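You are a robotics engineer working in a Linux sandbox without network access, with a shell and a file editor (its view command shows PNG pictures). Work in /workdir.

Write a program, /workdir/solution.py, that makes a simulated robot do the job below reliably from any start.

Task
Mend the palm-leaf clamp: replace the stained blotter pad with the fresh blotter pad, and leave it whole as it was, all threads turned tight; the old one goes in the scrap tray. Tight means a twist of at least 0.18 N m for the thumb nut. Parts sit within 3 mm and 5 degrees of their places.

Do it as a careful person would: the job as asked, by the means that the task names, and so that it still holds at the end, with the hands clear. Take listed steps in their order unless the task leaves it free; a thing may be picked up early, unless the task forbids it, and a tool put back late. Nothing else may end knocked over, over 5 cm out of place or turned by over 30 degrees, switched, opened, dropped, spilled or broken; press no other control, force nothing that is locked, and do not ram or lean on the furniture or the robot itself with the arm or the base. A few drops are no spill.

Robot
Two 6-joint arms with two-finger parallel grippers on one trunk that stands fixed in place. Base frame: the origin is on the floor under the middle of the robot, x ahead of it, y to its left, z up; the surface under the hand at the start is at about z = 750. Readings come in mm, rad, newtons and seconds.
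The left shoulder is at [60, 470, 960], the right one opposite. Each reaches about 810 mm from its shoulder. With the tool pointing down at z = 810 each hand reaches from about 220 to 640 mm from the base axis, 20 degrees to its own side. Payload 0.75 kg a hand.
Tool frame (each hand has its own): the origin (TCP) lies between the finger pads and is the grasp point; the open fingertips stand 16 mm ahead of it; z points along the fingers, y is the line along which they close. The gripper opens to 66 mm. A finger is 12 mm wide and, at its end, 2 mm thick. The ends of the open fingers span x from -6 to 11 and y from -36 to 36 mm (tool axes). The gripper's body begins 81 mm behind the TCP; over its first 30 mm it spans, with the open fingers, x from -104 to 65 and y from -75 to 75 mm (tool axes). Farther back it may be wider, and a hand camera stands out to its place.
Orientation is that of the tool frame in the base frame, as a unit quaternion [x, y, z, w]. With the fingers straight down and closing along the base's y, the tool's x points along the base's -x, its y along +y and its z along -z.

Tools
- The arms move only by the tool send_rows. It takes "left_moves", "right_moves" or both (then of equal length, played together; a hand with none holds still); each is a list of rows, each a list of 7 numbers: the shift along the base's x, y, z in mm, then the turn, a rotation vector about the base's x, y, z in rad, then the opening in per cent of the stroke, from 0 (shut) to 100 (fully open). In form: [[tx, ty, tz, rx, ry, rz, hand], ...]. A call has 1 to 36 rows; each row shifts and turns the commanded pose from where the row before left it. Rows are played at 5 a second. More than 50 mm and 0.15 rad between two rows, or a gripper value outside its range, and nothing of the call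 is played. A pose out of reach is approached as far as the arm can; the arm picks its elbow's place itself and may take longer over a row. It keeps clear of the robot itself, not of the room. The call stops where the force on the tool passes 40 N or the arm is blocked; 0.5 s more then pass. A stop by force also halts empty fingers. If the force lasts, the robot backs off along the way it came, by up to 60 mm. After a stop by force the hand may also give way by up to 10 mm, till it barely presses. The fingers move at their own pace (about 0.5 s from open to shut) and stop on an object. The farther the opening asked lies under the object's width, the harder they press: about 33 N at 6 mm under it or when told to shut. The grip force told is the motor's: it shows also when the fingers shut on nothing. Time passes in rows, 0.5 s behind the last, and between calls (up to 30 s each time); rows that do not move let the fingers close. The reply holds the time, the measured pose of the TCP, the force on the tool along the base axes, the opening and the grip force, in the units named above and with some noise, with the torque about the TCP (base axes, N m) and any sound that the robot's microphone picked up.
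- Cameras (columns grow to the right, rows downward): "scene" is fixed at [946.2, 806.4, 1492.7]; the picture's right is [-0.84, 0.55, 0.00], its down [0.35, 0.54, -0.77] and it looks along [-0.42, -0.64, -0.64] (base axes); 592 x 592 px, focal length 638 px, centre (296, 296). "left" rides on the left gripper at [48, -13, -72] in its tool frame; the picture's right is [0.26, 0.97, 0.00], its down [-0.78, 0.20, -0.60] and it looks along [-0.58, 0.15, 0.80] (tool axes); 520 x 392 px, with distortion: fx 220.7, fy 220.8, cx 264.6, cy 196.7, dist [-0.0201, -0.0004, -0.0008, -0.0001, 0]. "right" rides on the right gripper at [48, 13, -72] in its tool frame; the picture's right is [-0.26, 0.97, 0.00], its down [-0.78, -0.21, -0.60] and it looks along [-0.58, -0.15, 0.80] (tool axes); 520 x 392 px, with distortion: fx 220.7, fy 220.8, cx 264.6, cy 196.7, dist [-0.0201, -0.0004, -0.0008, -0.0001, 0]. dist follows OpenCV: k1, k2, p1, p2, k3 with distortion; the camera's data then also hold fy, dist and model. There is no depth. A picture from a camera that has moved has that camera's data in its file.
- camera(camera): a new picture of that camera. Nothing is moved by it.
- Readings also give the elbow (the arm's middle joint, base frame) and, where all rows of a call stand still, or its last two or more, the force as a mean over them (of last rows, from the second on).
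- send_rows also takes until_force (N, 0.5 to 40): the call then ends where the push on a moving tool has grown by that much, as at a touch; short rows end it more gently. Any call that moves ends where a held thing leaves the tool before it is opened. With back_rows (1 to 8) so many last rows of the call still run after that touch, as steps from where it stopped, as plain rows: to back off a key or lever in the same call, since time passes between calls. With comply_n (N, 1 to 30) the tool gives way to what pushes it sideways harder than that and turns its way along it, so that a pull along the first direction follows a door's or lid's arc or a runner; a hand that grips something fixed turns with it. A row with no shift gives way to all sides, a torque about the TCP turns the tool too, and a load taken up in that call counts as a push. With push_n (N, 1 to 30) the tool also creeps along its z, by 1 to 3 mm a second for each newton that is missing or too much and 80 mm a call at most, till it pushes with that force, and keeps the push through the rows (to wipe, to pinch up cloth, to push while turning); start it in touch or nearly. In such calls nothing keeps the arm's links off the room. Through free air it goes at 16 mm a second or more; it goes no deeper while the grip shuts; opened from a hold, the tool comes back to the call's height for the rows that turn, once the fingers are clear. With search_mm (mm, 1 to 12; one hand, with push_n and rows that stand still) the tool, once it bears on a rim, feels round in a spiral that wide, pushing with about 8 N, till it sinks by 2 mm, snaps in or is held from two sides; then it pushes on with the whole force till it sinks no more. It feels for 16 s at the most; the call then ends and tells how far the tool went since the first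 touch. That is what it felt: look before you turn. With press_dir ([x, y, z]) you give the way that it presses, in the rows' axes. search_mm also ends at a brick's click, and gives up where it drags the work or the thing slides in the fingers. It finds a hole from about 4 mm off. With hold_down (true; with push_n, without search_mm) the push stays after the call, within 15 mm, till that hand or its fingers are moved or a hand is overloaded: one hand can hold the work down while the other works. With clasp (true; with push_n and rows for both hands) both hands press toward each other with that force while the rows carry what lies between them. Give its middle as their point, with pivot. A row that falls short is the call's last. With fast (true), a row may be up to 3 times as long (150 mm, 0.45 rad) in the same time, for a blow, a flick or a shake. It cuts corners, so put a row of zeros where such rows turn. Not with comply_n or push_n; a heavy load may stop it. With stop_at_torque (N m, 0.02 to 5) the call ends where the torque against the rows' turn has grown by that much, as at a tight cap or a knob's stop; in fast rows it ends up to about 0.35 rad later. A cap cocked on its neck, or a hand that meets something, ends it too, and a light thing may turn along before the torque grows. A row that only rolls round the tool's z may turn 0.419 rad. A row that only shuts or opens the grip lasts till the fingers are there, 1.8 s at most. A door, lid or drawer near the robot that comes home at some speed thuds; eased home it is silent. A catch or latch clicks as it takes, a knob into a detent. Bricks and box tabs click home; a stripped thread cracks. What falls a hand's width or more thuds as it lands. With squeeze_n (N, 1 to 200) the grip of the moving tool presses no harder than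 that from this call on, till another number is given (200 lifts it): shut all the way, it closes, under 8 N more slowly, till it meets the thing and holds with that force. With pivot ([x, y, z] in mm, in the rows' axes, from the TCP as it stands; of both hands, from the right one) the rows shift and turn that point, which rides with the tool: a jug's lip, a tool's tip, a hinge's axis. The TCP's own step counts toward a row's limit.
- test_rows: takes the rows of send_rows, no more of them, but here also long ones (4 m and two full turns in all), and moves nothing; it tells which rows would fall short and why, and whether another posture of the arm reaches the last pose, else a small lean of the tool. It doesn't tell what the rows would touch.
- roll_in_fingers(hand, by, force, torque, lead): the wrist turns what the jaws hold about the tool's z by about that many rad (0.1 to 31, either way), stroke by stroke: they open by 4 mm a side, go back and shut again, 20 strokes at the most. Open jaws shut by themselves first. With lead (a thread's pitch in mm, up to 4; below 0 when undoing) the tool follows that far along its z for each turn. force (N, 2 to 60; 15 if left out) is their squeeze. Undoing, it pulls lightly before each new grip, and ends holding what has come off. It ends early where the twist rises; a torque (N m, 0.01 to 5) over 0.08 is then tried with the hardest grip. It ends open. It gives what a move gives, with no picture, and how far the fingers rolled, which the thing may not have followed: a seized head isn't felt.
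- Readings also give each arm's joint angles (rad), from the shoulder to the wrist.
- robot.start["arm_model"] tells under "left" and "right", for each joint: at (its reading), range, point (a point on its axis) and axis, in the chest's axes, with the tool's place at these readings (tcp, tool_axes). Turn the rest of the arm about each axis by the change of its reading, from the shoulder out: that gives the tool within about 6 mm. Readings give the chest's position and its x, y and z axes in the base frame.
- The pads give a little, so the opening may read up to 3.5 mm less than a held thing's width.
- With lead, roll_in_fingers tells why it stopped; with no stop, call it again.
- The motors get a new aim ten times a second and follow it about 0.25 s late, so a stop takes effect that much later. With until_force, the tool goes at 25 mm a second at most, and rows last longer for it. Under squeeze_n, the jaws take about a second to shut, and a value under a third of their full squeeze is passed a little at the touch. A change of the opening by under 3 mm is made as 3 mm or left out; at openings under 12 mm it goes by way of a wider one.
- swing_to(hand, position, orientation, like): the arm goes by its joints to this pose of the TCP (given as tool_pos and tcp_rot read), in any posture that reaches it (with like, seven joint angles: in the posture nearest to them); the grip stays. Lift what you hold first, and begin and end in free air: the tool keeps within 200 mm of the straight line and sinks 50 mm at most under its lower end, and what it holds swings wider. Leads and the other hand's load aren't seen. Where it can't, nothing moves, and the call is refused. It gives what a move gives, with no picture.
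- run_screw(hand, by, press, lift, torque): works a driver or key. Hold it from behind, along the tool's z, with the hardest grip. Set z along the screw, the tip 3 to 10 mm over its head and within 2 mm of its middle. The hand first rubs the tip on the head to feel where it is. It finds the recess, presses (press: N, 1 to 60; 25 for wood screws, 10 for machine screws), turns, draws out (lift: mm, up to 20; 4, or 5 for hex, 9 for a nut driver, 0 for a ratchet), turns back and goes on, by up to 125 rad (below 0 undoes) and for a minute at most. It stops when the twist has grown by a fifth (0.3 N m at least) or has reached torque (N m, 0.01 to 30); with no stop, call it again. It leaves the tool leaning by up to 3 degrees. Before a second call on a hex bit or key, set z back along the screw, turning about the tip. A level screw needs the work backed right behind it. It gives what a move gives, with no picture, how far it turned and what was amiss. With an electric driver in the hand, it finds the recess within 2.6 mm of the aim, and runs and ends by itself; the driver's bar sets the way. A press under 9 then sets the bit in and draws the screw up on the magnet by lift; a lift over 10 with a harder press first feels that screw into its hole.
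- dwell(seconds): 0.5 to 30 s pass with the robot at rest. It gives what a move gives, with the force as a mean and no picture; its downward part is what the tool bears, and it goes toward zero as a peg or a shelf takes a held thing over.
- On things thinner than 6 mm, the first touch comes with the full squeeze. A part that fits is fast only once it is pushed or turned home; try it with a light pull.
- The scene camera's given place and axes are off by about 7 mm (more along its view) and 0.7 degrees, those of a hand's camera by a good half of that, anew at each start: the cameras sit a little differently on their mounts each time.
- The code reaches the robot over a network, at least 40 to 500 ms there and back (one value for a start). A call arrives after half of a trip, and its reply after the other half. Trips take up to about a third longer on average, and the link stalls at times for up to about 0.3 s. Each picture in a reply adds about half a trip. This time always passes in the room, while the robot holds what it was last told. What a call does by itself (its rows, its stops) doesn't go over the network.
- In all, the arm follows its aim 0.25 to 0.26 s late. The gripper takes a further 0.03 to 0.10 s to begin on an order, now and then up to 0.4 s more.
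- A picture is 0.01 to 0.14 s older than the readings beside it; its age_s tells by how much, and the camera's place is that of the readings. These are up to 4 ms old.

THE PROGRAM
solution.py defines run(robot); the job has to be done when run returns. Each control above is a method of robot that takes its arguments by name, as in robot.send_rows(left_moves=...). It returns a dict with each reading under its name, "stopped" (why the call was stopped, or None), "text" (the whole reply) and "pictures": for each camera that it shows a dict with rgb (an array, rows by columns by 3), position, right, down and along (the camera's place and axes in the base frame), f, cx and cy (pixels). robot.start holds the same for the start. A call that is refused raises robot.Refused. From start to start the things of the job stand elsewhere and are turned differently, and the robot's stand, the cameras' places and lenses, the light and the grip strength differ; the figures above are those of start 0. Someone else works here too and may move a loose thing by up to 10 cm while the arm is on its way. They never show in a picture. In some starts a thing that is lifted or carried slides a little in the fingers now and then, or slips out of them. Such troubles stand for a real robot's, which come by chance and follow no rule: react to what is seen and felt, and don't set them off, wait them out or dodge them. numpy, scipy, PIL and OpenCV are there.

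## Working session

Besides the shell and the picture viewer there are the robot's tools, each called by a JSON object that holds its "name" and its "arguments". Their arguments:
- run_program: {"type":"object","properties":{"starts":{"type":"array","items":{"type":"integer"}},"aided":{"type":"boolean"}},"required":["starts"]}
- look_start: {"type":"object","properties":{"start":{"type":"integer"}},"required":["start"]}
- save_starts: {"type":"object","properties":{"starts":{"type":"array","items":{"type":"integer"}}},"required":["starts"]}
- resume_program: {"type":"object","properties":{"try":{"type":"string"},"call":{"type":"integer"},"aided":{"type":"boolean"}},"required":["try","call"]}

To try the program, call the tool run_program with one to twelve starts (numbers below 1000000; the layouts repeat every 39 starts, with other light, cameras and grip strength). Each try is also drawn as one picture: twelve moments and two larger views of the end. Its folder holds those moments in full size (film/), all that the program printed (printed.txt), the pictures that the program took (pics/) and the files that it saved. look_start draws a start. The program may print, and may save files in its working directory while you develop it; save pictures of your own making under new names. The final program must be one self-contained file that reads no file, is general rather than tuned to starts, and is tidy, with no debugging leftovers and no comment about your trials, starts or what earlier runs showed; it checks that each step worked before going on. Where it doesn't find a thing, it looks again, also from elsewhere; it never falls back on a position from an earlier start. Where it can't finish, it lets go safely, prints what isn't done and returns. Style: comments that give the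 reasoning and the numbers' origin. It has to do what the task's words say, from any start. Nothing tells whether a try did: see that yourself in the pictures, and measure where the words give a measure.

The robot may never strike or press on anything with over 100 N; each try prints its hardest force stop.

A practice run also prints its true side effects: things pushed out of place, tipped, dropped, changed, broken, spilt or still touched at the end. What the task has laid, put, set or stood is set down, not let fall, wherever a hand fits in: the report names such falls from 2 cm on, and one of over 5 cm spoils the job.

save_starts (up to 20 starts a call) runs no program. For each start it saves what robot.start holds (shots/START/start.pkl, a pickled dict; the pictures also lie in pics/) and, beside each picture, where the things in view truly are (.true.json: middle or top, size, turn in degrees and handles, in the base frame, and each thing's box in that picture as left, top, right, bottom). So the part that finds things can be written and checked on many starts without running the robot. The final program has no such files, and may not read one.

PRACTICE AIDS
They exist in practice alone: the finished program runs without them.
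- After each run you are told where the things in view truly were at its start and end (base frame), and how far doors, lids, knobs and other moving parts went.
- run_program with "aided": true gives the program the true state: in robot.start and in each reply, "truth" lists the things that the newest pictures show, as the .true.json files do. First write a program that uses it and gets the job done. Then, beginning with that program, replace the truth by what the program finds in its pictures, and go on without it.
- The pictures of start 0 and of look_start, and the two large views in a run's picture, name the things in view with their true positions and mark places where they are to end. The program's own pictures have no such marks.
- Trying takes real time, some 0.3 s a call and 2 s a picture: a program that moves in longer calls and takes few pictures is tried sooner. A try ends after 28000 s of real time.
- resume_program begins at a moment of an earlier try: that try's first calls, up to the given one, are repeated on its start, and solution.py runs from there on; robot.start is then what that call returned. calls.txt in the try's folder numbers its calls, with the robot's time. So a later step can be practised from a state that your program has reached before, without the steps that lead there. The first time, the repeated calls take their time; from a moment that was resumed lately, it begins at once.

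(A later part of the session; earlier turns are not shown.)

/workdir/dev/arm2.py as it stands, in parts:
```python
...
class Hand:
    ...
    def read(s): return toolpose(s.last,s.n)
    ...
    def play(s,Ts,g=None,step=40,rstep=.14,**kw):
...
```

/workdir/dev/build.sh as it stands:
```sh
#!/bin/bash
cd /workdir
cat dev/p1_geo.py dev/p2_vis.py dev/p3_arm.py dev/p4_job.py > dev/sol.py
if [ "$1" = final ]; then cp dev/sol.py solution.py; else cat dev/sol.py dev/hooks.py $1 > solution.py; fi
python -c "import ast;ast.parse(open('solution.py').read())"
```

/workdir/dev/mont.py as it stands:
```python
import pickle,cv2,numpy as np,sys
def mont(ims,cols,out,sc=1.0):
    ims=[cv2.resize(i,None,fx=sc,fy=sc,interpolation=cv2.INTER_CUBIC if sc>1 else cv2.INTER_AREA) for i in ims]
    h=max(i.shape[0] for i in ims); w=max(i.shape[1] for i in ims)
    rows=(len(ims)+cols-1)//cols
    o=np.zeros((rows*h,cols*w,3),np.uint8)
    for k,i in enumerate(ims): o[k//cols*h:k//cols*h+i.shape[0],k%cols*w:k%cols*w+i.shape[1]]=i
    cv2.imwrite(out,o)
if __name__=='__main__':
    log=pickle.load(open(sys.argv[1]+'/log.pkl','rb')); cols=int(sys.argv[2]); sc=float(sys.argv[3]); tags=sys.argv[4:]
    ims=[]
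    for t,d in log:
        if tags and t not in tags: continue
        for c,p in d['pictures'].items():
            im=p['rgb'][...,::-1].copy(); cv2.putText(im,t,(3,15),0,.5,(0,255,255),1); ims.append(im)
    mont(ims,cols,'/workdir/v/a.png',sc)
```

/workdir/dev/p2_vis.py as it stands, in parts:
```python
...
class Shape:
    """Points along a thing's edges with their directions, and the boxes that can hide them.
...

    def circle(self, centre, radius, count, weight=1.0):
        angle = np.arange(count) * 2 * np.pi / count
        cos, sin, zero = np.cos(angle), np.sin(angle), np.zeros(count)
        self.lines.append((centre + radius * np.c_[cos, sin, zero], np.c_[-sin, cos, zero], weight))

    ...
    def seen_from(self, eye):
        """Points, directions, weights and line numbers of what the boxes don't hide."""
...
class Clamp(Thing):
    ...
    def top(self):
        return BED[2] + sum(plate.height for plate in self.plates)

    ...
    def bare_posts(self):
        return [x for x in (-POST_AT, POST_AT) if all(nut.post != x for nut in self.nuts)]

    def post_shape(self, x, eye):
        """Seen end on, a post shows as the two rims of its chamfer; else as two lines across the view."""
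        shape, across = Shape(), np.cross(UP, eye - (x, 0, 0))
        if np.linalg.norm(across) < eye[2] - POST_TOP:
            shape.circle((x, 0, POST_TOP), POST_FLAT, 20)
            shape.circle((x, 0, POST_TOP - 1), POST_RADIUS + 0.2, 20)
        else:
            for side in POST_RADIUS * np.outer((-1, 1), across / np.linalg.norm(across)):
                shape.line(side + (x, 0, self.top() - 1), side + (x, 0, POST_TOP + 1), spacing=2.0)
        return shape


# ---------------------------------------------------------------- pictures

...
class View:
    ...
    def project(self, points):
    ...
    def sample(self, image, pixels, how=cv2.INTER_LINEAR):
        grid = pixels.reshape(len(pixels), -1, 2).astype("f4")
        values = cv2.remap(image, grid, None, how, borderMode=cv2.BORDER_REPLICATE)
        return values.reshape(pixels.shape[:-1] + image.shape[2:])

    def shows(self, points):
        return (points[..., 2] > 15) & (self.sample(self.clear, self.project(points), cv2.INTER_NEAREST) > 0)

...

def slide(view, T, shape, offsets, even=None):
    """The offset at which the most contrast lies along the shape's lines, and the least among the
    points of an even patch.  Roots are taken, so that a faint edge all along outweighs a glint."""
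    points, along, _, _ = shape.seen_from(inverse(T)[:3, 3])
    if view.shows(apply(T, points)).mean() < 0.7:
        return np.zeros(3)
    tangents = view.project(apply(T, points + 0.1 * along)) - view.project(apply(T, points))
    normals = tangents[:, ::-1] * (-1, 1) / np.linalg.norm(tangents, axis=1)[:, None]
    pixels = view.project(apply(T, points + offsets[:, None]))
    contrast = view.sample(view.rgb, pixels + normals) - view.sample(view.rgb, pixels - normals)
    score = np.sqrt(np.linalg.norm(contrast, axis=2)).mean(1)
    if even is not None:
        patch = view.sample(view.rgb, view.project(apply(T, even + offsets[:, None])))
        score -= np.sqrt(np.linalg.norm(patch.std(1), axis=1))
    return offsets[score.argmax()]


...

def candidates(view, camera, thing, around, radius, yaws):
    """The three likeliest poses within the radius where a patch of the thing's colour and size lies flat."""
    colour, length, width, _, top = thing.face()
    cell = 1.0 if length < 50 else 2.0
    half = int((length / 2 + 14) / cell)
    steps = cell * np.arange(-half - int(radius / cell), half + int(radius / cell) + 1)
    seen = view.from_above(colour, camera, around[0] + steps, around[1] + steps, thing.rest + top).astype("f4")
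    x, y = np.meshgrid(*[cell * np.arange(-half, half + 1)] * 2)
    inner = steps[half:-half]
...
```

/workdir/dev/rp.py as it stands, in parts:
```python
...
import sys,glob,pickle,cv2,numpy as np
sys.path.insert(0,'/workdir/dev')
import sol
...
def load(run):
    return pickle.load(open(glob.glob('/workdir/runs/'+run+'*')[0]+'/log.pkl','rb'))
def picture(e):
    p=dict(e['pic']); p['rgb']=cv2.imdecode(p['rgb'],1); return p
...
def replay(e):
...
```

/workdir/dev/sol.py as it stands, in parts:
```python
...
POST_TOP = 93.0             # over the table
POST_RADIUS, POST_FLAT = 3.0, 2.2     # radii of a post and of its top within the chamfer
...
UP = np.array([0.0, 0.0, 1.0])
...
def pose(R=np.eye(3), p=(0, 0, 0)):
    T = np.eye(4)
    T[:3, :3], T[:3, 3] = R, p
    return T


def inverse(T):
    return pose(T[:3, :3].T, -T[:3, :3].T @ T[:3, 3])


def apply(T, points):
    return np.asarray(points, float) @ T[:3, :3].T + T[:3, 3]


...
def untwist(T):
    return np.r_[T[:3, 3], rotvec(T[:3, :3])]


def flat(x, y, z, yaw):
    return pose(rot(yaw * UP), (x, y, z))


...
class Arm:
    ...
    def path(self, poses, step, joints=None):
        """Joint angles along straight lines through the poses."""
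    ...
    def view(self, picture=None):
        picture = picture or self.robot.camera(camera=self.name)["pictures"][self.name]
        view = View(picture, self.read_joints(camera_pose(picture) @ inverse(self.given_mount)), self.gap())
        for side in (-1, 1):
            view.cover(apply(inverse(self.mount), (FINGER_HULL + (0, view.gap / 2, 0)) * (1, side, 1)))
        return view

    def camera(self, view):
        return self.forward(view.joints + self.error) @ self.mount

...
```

```bash
cd /workdir; cat runs/020_start0/printed.txt | cut -c1-175 | sed -n 13,190p | grep -v "^  File\|^    [a-z~]"
```

```text
     down 13 [-1.6 -0.7  1.2] [-0.2  0.2 -0.1] F [-3.0, -3.8, 8.7] r 449
  #347 see r fresh pad  [(127, 0.98)] OK [252.6 -46.5 750. ] 89.8 true [257.0, -44.0, 755.0] -90.0 0 err [ 0.81  0.13 -0.26 -1.29  0.61 -2.51] 0.1s
#347 t=737.5 sight_posts ['left']
  #350 see l clamp  [(211, 0.94)] OK [401.4  64.5 750. ] 90.3 true [410.0, 66.0, 797.0] -90.0 0 err [ 0.53  0.25 -0.48  0.02  1.4   0.09] 0.3s
     posts [-0.1  -0.75  0.22] [402.1  64.4] 90.56
  #352 see l clamp  [(218, 0.97)] OK [401.1  63.8 750. ] 90.4 true [410.0, 66.0, 797.0] -90.0 0 err [ 0.57  0.24 -0.49  0.06  1.41  0.1 ] 0.1s
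     posts [ 0.   -0.85  0.4 ] [402.   63.8] 90.77
#352 t=751.0 take_plate ['left', 'fresh pad']
  #354 see l fresh pad  [(120, 0.96)] OK [247.4 -44.9 750. ] 90.2 true [257.0, -44.0, 755.0] -90.0 0 err [ 0.57  0.37 -0.51  0.08  1.36  0.1 ] 0.1s
     down 0 [-0.1 -0.7  1. ] [-0.1 -0.1  0. ] F [0.8, -1.7, 3.4] r 529
  #356 see l fresh pad  [(124, 0.99)] OK [248.  -45.9 750. ] 90.3 true [257.0, -44.0, 755.0] -90.0 0 err [ 0.57  0.37 -0.53  0.09  1.3   0.1 ] 0.1s
     down 11 [-0.6  0.1 -0.3] [-0.1  0.2  0.3] F [0.8, -1.5, 1.9] r 530
  #361 hold fresh pad [(116, 1.0)] gap 48.8 moved [-1.3  0.   0.1] [0.2 0.3 0.3] at [247.1 -45.4 775.1] tilt [ 0.5 -0.5] true [256.0, -43.0, 775.0] -90.0 1
#361 t=766.9 put_on_posts ['left', 'fresh pad']
  #363 hold fresh pad [(116, 1.0)] gap 48.8 moved [-0.1  0.  -0.1] [ 0.1  0.  -0. ] at [404.2  64.1 868.2] tilt [-0.1 -0.4] true [411.0, 67.0, 867.0] -89.0 1
     down 0 [-1.2 -1.1 -1.3] [ 0.4 -0.3 -0.2] F [1.0, -1.4, 3.4] r 525
     down 0 [-0.9  0.4 -2. ] [0.  0.1 0.3] F [2.1, -1.2, 1.8] r 525
     down 0 [-0.2  0.2  0.7] [-0.5  0.1  0.1] F [1.2, -1.1, 2.6] r 525
     down 10 [-0.3 -1.2  1.1] [0.2 0.1 0.1] F [0.6, -1.1, 3.0] r 525
  #368 hold fresh pad [(116, 1.0)] gap 48.8 moved [ 0.  0. -0.] [ 0.  -0.1 -0. ] at [401.7  62.7 843. ] tilt [ 0.1 -0.3] true [409.0, 66.0, 842.0] -90.0 1
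  #370 hold fresh pad [(111, 0.96)] gap 48.8 moved [0.1 0.  0.3] [-0.1 -0.  -0. ] at [402.   62.9 794.2] tilt [-0.2 -0.2] true [409.0, 67.0, 794.0] -90.0 0
  #375 see l clamp  [(215, 0.96)] OK [401.2  64.7 750. ] 90.8 true [410.0, 66.0, 797.0] -90.0 0 err [ 0.56  0.26 -0.45  0.08  1.4   0.09] 0.1s
=== #375 t=792.9 STEP put the pale bundle on
#375 t=792.9 sight_posts ['left']
  #377 see l clamp  [(180, 0.9)] OK [400.5  65.  750. ] 90.7 true [410.0, 66.0, 797.0] -90.0 0 err [ 0.57  0.27 -0.42  0.13  1.38  0.09] 0.3s
     posts [-0.9  -1.2  -0.26] [401.7  64.1] 90.41
  #379 see l clamp  [(180, 0.92)] OK [400.1  64.6 750. ] 90.7 true [410.0, 66.0, 797.0] -90.0 0 err [ 0.58  0.28 -0.42  0.17  1.37  0.1 ] 0.3s
     posts [-0.9  -1.25 -0.31] [401.4  63.8] 90.43
#379 t=798.3 take_plate ['left', 'pale bundle']
  #381 see l pale bundle  [(125, 0.98)] OK [243.  232.4 776. ] 90.3 true [249.0, 234.0, 782.0] -90.0 0 err [ 0.58  0.27 -0.46  0.17  1.35  0.11] 0.1s
     down 0 [-0.1 -1.4 -0.5] [ 0.1 -0.1 -0.5] F [0.7, -1.1, 4.1] r 288
     down 0 [-0.6 -0.6  0.5] [-0.2 -0.2  0. ] F [1.3, -0.9, 4.2] r 288
  #384 see l pale bundle  [(125, 1.0)] OK [243.4 232.2 776. ] 90.3 true [249.0, 234.0, 782.0] -90.0 0 err [ 0.58  0.2  -0.42  0.15  1.33  0.09] 0.1s
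     down 14 [-0.7  0.2  0.5] [0.1 0.3 0.3] F [1.1, -0.2, 4.0] r 288
  #389 hold pale bundle [(116, 1.0)] gap 49.2 moved [-1.1 -0.2  0.2] [0.1 0.2 0.8] at [241.4 231.  809.5] tilt [-0.   0.4] true [246.0, 234.0, 809.0] -90.0 0
#389 t=818.2 put_on_posts ['left', 'pale bundle']
  #391 hold pale bundle [(116, 1.0)] gap 49.2 moved [ 0.  -0.  -0.1] [ 0.  0. -0.] at [400.5  66.2 867.5] tilt [ 0.1 -0.4] true [408.0, 70.0, 868.0] -90.0 1
     down 0 [ 0.2 -0.5 -0.4] [ 0.3  0.3 -0. ] F [-1.1, 1.9, 1.1] r 527
     down 0 [ 1.6 -0.   0.7] [ 0.2 -0.1  0.2] F [0.7, -1.7, 3.1] r 527
     down 0 [ 0.4 -0.2  0.4] [ 0.1 -0.2 -0.3] F [0.2, 0.0, 1.7] r 527
     down 10 [-0.4 -0.7 -1. ] [-0.   0.2  0.2] F [0.6, -1.0, 2.9] r 527
  #396 hold pale bundle [(115, 0.99)] gap 49.2 moved [ 0.  0. -0.] [-0.1 -0.  -0. ] at [401.   63.1 842.5] tilt [0.1 0. ] true [409.0, 67.0, 843.0] -90.0 0
  #398 hold pale bundle [(109, 0.94)] gap 49.2 moved [0. 0. 0.] [ 0. -0. -0.] at [401.2  62.6 804.3] tilt [0.  0.1] true [409.0, 66.0, 805.0] -90.0 0
  #403 see l clamp  [(172, 0.97)] OK [400.4  63.5 750. ] 90.7 true [410.0, 66.0, 797.0] -90.0 0 err [ 0.57  0.25 -0.41  0.19  1.39  0.1 ] 0.1s
=== #403 t=844.7 STEP put the top pad on
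#403 t=844.7 sight_posts ['left']
  #405 see l clamp  [(164, 0.95)] OK [399.8  63.8 750. ] 90.7 true [410.0, 66.0, 797.0] -90.0 0 err [ 0.57  0.26 -0.39  0.19  1.39  0.1 ] 0.3s
     posts [ 0.3  -1.05 -0.22] [400.9  64.1] 90.45
  #407 see l clamp  [(175, 0.98)] OK [400.1  63.5 750. ] 90.7 true [410.0, 66.0, 797.0] -90.0 0 err [ 0.56  0.22 -0.39  0.19  1.4   0.1 ] 0.1s
     posts [ 0.3  -1.4  -0.35] [401.5  63.8] 90.37
#407 t=850.1 take_plate ['left', 'top pad']
  #409 see l top pad  [(123, 0.97)] OK [241.6 233.6 766. ] 90.4 true [248.0, 234.0, 771.0] -90.0 0 err [ 0.56  0.21 -0.33  0.21  1.34  0.1 ] 0.1s
     down 0 [-0.6 -2.6  0.5] [-0.3  0.1  0.3] F [-0.2, -0.3, 3.1] r 284
     down 0 [-0.2 -0.6  0.5] [-0.   0.2 -0. ] F [1.1, -0.9, 3.6] r 284
  #412 see l top pad  [(122, 0.98)] OK [242.2 233.1 766. ] 90.4 true [248.0, 234.0, 771.0] -90.0 0 err [ 0.56  0.1  -0.26  0.2   1.28  0.09] 0.1s
     down 11 [0.6 0.3 0.1] [-0.  -0.  -0.3] F [1.7, -1.4, 4.6] r 285
  #417 hold top pad [(116, 1.0)] gap 48.8 moved [-0.8 -0.2 -0. ] [0.1 0.2 0.1] at [243.6 232.1 797.5] tilt [-0.   0.4] true [249.0, 234.0, 798.0] -90.0 0
#417 t=869.7 put_on_posts ['left', 'top pad']
  #419 hold top pad [(117, 1.0)] gap 48.8 moved [-0.  -0.  -0.1] [-0.  0. -0.] at [401.9  66.3 866.2] tilt [ 0.3 -0.6] true [409.0, 69.0, 865.0] -90.0 1
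     down 0 [ 1.3 -0.9 -1.2] [ 0.3 -0.2 -0.5] F [-0.5, 0.9, 3.2] r 525
     down 0 [0.4 0.  0.3] [ 0.1 -0.1  0.1] F [1.2, -0.9, 3.9] r 525
     down 10 [-0.4 -0.9  0.6] [-0.  -0.1  0.1] F [0.7, -0.6, 1.9] r 525
  #423 hold top pad [(117, 1.0)] gap 48.8 moved [ 0.  0. -0.] [ 0. -0. -0.] at [401.2  62.9 842.6] tilt [-0.  0.] true [408.0, 66.0, 842.0] -90.0 0
  #425 hold top pad [(113, 0.97)] gap 48.8 moved [ 0.1  0.  -0. ] [ 0.1 -0.3 -0. ] at [400.8  63.3 816.4] tilt [0.1 0.1] true [409.0, 67.0, 816.0] -90.0 0
  #430 see l clamp  [(182, 1.0)] OK [400.3  64.4 750. ] 90.7 true [410.0, 66.0, 797.0] -90.0 0 err [ 0.56  0.23 -0.39  0.26  1.4   0.11] 0.1s
=== #430 t=893.5 STEP put the board on
#430 t=893.5 sight_posts ['left']
  #432 see l clamp  [(181, 0.99)] OK [399.7  64.  750. ] 90.7 true [410.0, 66.0, 797.0] -90.0 0 err [ 0.56  0.24 -0.4   0.28  1.38  0.11] 0.1s
     posts [-0.5  -1.15 -0.31] [400.9  63.5] 90.35
  #434 see l clamp  [(176, 0.98)] OK [399.9  63.9 750. ] 90.7 true [410.0, 66.0, 797.0] -90.0 0 err [ 0.56  0.27 -0.4   0.3   1.37  0.11] 0.1s
     posts [-0.7  -1.1  -0.09] [401.   63.2] 90.61
#434 t=898.4 take_plate ['left', 'board']
  #436 see l board  [(126, 1.0)] OK [243.4 230.  750. ] 90.4 true [249.0, 233.0, 758.0] -90.0 0 err [ 0.56  0.24 -0.61  0.28  1.43  0.11] 0.1s
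     down 0 [-1.4 -1.8  0.7] [-0.4  0.2 -0.2] F [0.6, -0.9, 3.4] r 287
     down 0 [-0.5 -0.6 -0.1] [ 0.1 -0.   0. ] F [0.3, -0.8, 3.6] r 287
  #439 see l board  [(126, 1.0)] OK [244.1 230.5 750. ] 90.5 true [249.0, 233.0, 758.0] -90.0 0 err [ 0.57  0.18 -0.57  0.25  1.46  0.11] 0.1s
     down 17 [-0.7  1.  -1. ] [0.  0.2 0.2] F [-0.1, -0.5, 4.5] r 287
  #444 hold board [(116, 1.0)] gap 53.5 moved [-0.8 -0.   0.1] [0.6 0.3 0.1] at [244.7 229.3 783.7] tilt [0.7 0.4] true [249.0, 232.0, 784.0] -90.0 0
#444 t=918.3 put_on_posts ['left', 'board']
  #446 hold board [(111, 0.96)] gap 53.5 moved [0.  0.1 0. ] [-0.2 -0.  -0. ] at [400.3  67.4 866.3] tilt [ 0.1 -0.9] true [408.0, 71.0, 867.0] -90.0 1
     down 0 [-0.2 -4.2  1.6] [-0.3 -0.1 -0.1] F [1.1, -1.3, 1.8] r 524
     down 0 [-0.5 -0.6 -0.8] [-0.2  0.3  0.1] F [1.8, -1.3, 1.6] r 524
     down 0 [ 1.1 -0.4  0.6] [0.  0.  0.1] F [0.3, -1.0, 1.8] r 524
     down 0 [0.4 0.4 0.5] [ 0.3 -0.2  0.1] F [-0.1, 2.4, 1.5] r 524
     down 0 [ 0.5 -0.6  0.2] [-0.3  0.2 -0.2] F [1.0, -1.8, 1.5] r 524
     down 0 [ 0.1  1.6 -0.7] [ 0.  -0.1 -0. ] F [-3.5, 3.7, 0.0] r 524
     down 10 [-0.1 -0.6  1.3] [-0.1  0.1  0.1] F [0.6, -0.9, 0.9] r 524
  #454 hold board [(114, 0.98)] gap 53.5 moved [-0. -0. -0.] [ 0. -0.  0.] at [400.9  62.6 846.3] tilt [0.1 0. ] true [409.0, 66.0, 847.0] -90.0 1
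  #456 hold board [(107, 0.92)] gap 53.5 moved [-0.  -0.   0.1] [-0.2  0.2 -0. ] at [401.1  62.4 829.3] tilt [-0.1  0.3] true [409.0, 66.0, 829.0] -90.0 1
  #461 see l clamp  [(136, 0.93)] OK [400.7  63.2 750. ] 90.6 true [410.0, 66.0, 797.0] -90.0 0 err [ 0.56  0.21 -0.4   0.22  1.42  0.09] 0.3s
=== #461 t=951.3 STEP screw the left nut tight
#461 t=951.3 screw_on ['left', 'left nut']
#461 t=951.3 sight_posts ['left']
  #463 see l clamp  [(315, 0.8)] OK [401.4  62.2 750. ] 90.9 true [410.0, 66.0, 797.0] -90.0 0 err [ 0.55  0.12 -0.47  0.34  1.57  0.11] 0.6s
     posts [-0.7  2.7  0. ] [398.7  61.5] 90.88
  #465 see l clamp  [(308, 0.81)] OK [401.3  63.  750. ] 90.9 true [410.0, 66.0, 797.0] -90.0 0 err [ 0.55  0.07 -0.44  0.44  1.69  0.1 ] 0.5s
     posts [-1.1  2.9  0. ] [398.5  61.8] 90.93
  #467 see l left nut  [(60, 1.0)] OK [302.  125.4 752. ] -89.3 true [311.0, 127.0, 758.0] 157.0 0 err [ 0.55  0.08 -0.44  0.43  1.69  0.1 ] 0.0s
     down 0 [ 1.2 -1.4 -1.3] [ 0.  -0.  -0.2] F [0.7, -0.6, 2.6] r 421
     down 0 [0.4 0.4 0.2] [-0.1  0.1  0. ] F [0.9, -1.9, 4.2] r 421
  #470 see l left nut  [(60, 1.0)] OK [302.7 125.3 751.3] -89.3 true [311.0, 127.0, 758.0] 157.0 0 err [ 0.55  0.09 -0.44  0.43  1.69  0.1 ] 0.0s
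     down 6 [-0.  -0.3 -0.7] [0.2 0.3 0.2] F [0.0, -0.7, 3.2] r 421
  #475 hold left nut [(36, 0.9)] gap 25.1 moved [ 1.1 -0.   0. ] [ 0.   0.2 -0. ] at [302.7 123.7 783.6] tilt [-0.1 -0.3] true [311.0, 126.0, 783.0] 158.0 0
  #477 hold left nut [(34, 0.85)] gap 25.1 moved [ 0.3  0.1 -0.6] [-0.   0.1  0. ] at [398.9 126.9 870. ] tilt [ 0.2 -0.6] true [407.0, 131.0, 868.0] -113.0 1
     down 0 [-1.   1.  -1.7] [ 0.2  0.1 -0. ] F [-0.6, -0.3, 2.8] r 492
     down 0 [ 0.1 -1.1 -0. ] [0.1 0.1 0.1] F [0.1, -0.5, 1.0] r 492
     down 0 [-0.6  1.1 -0.5] [-0.1 -0.1  0.1] F [0.4, 0.2, 3.4] r 492
     down 0 [-0.  -0.8  0.5] [ 0.1 -0.1  0.2] F [-0.2, 0.8, 1.7] r 492
     down 0 [0.9 0.3 0.3] [-0.2  0.2 -0.1] F [1.5, -0.4, 3.2] r 492
     down 0 [ 1.1 -0.1 -0.9] [ 0.1 -0.1  0.1] F [1.3, -1.2, 3.0] r 492
     down 7 [ 0.3 -1.3  3.8] [-0.3 -0.1 -0. ] F [2.0, -1.0, 13.7] r 492
   NOTE nut down [396.6 125.4 865.6] [([406.0, 130.0, 851.0], -113.0, 2), ([316.0, 82.0, 758.0], -158.0, 0), ([410.0, 66.0, 797.0], -90.0, 0)]
     sweep [ 0.4 -1.   3.4] [-0.1 -0.5  0.3] F [2.4, -3.3, 3.0] Mz 0.0 gap 25.1
   NOTE screwed 0.0 [397.8 125.8 865.8] [([405.0, 130.0, 851.0], 67.0, 1), ([316.0, 82.0, 758.0], -158.0, 0), ([410.0, 66.0, 797.0], -90.0, 0)]
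     sweep [ 0.  -2.   3.7] [-0.5 -0.3 -0.3] F [2.5, -3.0, 0.4] Mz -0.01 gap 50.2
     sweep [7.  4.7 3.9] [-0.2 -0.9  0.8] F [0.5, 1.7, 2.2] Mz -0.02 gap 25.4
   NOTE screwed 0.5 [404.4 131.5 865.9] [([418.0, 136.0, 849.0], -107.0, 30), ([316.0, 82.0, 758.0], -158.0, 0), ([410.0, 66.0, 797.0], -90.0, 0)]
     sweep [0.3 0.1 4.1] [-0.2 -0.2 -0.2] F [-3.1, 2.1, 1.4] Mz 0.02 gap 49.2
  #495 see l left nut  [(19, 0.32), (19, 0.32)] FAIL [397.4 126.8 839.5] 0.0 true [408.0, 144.0, 848.0] -57.0 52 err [ 0.55  0.07 -0.44  0.44  1.69  0.1 ] 0.1s
END 1025.2
Traceback (most recent call last):
<run_path>.Mishap: the fingers shut to 16.2 mm instead of on the left nut
```

```bash
cd /workdir && python dev/rp.py 020 2 1.6 465 477; cat > /tmp/z.py <<'E'
import sys; sys.path.insert(0,'/workdir/dev')
from rp import *
log={e['n']:e for e in load('020')}
ims=[]
for n in (463,465):
    a,t,v,ok,P=replay(log[n]); c=v.project(apply(inverse(a.camera(v))@P,(65,0,90))).astype(int)
    im=picture(log[n])['rgb'][...,::-1]
    ims.append(cv2.resize(im[max(c[1]-30,0):c[1]+30,c[0]-30:c[0]+30],None,fx=8,fy=8,interpolation=cv2.INTER_CUBIC))
a=cv2.imread('v/a.png'); mont(ims,2,'v/b.png'); b=cv2.imread('v/b.png'); mont([a,b],1,'v/a.png')
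E
python /tmp/z.py
```

```text
465 locate clamp True [(308, 0.81)] [401.3  63.  750. ] 90.9
   posts [-1.1  2.9  0. ] [398.47  61.83]
477 hold left nut True [(34, 0.85)] [398.8 126.9 862. ] 0.4
```

View /workdir/v/a.png

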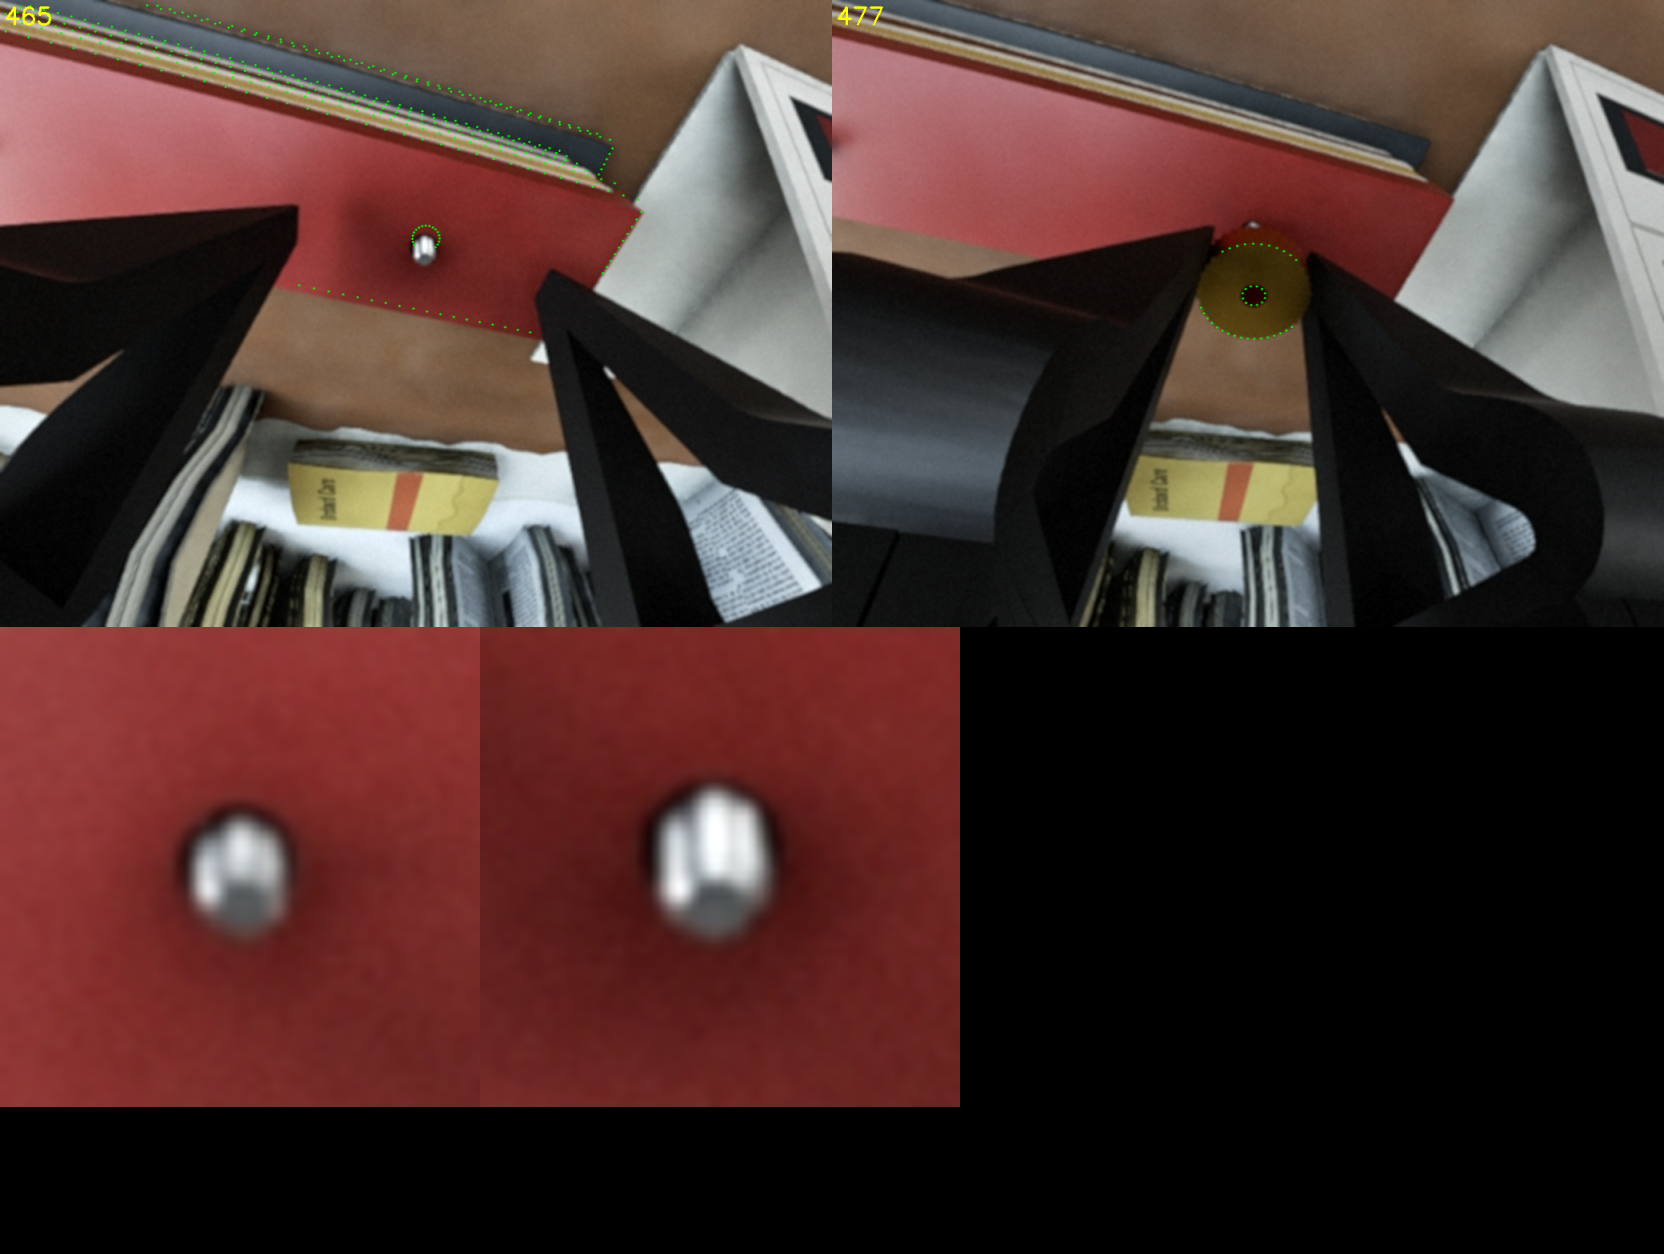

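```bash
cd /workdir && python - <<'E'
s=open('dev/p2_vis.py').read()
s=s.replace('''    def circle(self, centre, radius, count, weight=1.0):
        angle = np.arange(count) * 2 * np.pi / count
''','''    def circle(self, centre, radius, count, weight=1.0, start=0.0, span=2 * np.pi):
        angle = start + (np.arange(count) + 0.5) * span / count
''')
a=s.index("    def post_shape("); b=s.index("# ---------------------------------------------------------------- pictures")
s=s[:a]+'''    def post_outline(self, x, eye):
        """Two lines across the view of the post, and the far side of its chamfer."""
        shape, across = Shape(), np.cross(UP, eye - (x, 0, 0))
        shape.circle((x, 0, POST_TOP - 0.6), POST_RADIUS, 12, start=np.arctan2(across[1], across[0]), span=np.pi)
        for side in POST_RADIUS * np.outer((-1, 1), across / np.linalg.norm(across)):
            shape.line(side + (x, 0, self.top() - 2), side + (x, 0, POST_TOP + 1), spacing=1.5)
        return shape


'''+s[b:]
a=s.index("def slide("); b=s.index("def candidates(")
s=s[:a]+'''def contrast(view, image, T, shape, offsets):
    """For each offset, the contrast along the shape's lines; as a root, so that a faint edge
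    all along outweighs a glint."""
    points, along, _, _ = shape.seen_from(inverse(T)[:3, 3])
    if view.shows(apply(T, points)).mean() < 0.7:
        return -np.linalg.norm(offsets, axis=1)
    tangents = view.project(apply(T, points + 0.1 * along)) - view.project(apply(T, points))
    normals = tangents[:, ::-1] * (-1, 1) / np.linalg.norm(tangents, axis=1)[:, None]
    pixels = view.project(apply(T, points + offsets[:, None]))
    step = np.atleast_3d(view.sample(image, pixels + normals) - view.sample(image, pixels - normals))
    return np.sqrt(np.linalg.norm(step, axis=2)).mean(1)


def on_posts(view, camera, clamp):
    """The clamp's pose, moved so that its posts lie where the picture shows them: the plates,
    which give most of its edges, have 1.3 mm of play.  The far post only tells the turn."""
    T = inverse(camera) @ clamp.pose
    eye = inverse(T)[:3, 3]
    x, *others = sorted(clamp.bare_posts(), key=lambda x: abs(x - eye[0]))
    steps = np.linspace(-3, 3, 61)
    grid = np.array([(dx, dy, 0) for dx in steps for dy in steps])
    if np.hypot(eye[0] - x, eye[1]) < 0.4 * (eye[2] - POST_TOP):
        # End on, it shows the two rims of its chamfer; an even grey within tells them from the hole's rim.
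        rims = Shape()
        rims.circle((x, 0, POST_TOP), POST_FLAT, 20)
        rims.circle((x, 0, POST_TOP - 1), POST_RADIUS + 0.2, 20)
        within = grid[np.linalg.norm(grid, axis=1) < 0.7 * POST_FLAT][::17] + (x, 0, POST_TOP)
        uneven = view.sample(view.rgb, view.project(apply(T, within + grid[:, None]))).std(1)
        score = contrast(view, view.rgb, T, rims, grid) - np.sqrt(np.linalg.norm(uneven, axis=1))
    else:       # aslant it glints, and only its want of colour gives a clean outline
        score = contrast(view, np.minimum(view.logs[0], 0.6), T, clamp.post_outline(x, eye), grid)
    near, turn = grid[score.argmax()], 0.0
    if others and POST_TOP - clamp.top() > 10:
        line = np.outer(steps, (0, 1, 0)) + (near[0], 0, 0)
        far = line[contrast(view, view.rgb, T, clamp.post_outline(others[0], eye), line).argmax()]
        turn = (far[1] - near[1]) / (others[0] - x)
    return clamp.pose @ flat(x + near[0], near[1], 0, turn) @ pose(p=(-x, 0, 0))


'''+s[b:]
open('dev/p2_vis.py','w').write(s)
E
dev/build.sh; cat > dev/pp.py <<'E'
"""pp.py RUN n...: zoomed post sightings"""
import sys; sys.path.insert(0,'/workdir/dev')
from rp import *
ims=[]
for spec in sys.argv[1:]:
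  run,ns=spec.split(':'); log={e['n']:e for e in load(run)}
  for n in map(int,ns.split(',')):
    a,t,v,ok,P=replay(log[n]); P2=on_posts(v,a.camera(v),t); T=inverse(a.camera(v))@P2; eye=inverse(T)[:3,3]
    print(run,n,ok,untwist(inverse(P)@P2)[[0,1,5]]*[1,1,57.3],P2[:2,3])
    for x in sorted(t.bare_posts(),key=lambda x:abs(x-eye[0])):
        c=v.project(apply(T,(x,0,90))).astype(int)
        if not(0<c[0]<520 and 0<c[1]<392): continue
        im=np.pad(picture(log[n])['rgb'][...,::-1],((30,30),(30,30),(0,0)))[c[1]:c[1]+60,c[0]:c[0]+60]
        im=cv2.resize(im,None,fx=4,fy=4,interpolation=cv2.INTER_CUBIC)
        for u in (v.project(apply(T,t.post_outline(x,eye).seen_from(eye)[0]))-c+30.5)*4-.5: cv2.circle(im,tuple((u*4).round().astype(int)),4,(0,255,0),-1,cv2.LINE_AA,2)
        cv2.putText(im,f'{run}:{n}',(3,15),0,.5,(0,255,255),1); ims.append(im)
mont(ims,7,'/workdir/v/a.png')
E
python dev/pp.py 020:350,352,377,379,405,407,432,434,461,463,465
```

```text
020 350 True [-0.1  -0.75  0.22] [402.12  64.45]
020 352 True [ 0.   -0.85  0.4 ] [401.98  63.78]
020 377 True [-0.9  -1.2  -0.26] [401.66  64.12]
020 379 True [-0.9  -1.2  -0.26] [401.36  63.77]
020 405 True [ 0.3  -1.1  -0.18] [400.93  64.12]
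020 407 True [ 0.3  -1.4  -0.35] [401.5  63.8]
020 432 True [-0.5  -1.05 -0.22] [400.79  63.54]
020 434 True [-0.5  -1.15 -0.13] [401.04  63.41]
020 461 True [ 0.6 -0.9  0. ] [401.61  63.74]
020 463 True [-0.7  2.7  0. ] [398.78  61.44]
020 465 True [-0.4 -0.6  0. ] [401.98  62.08]
```

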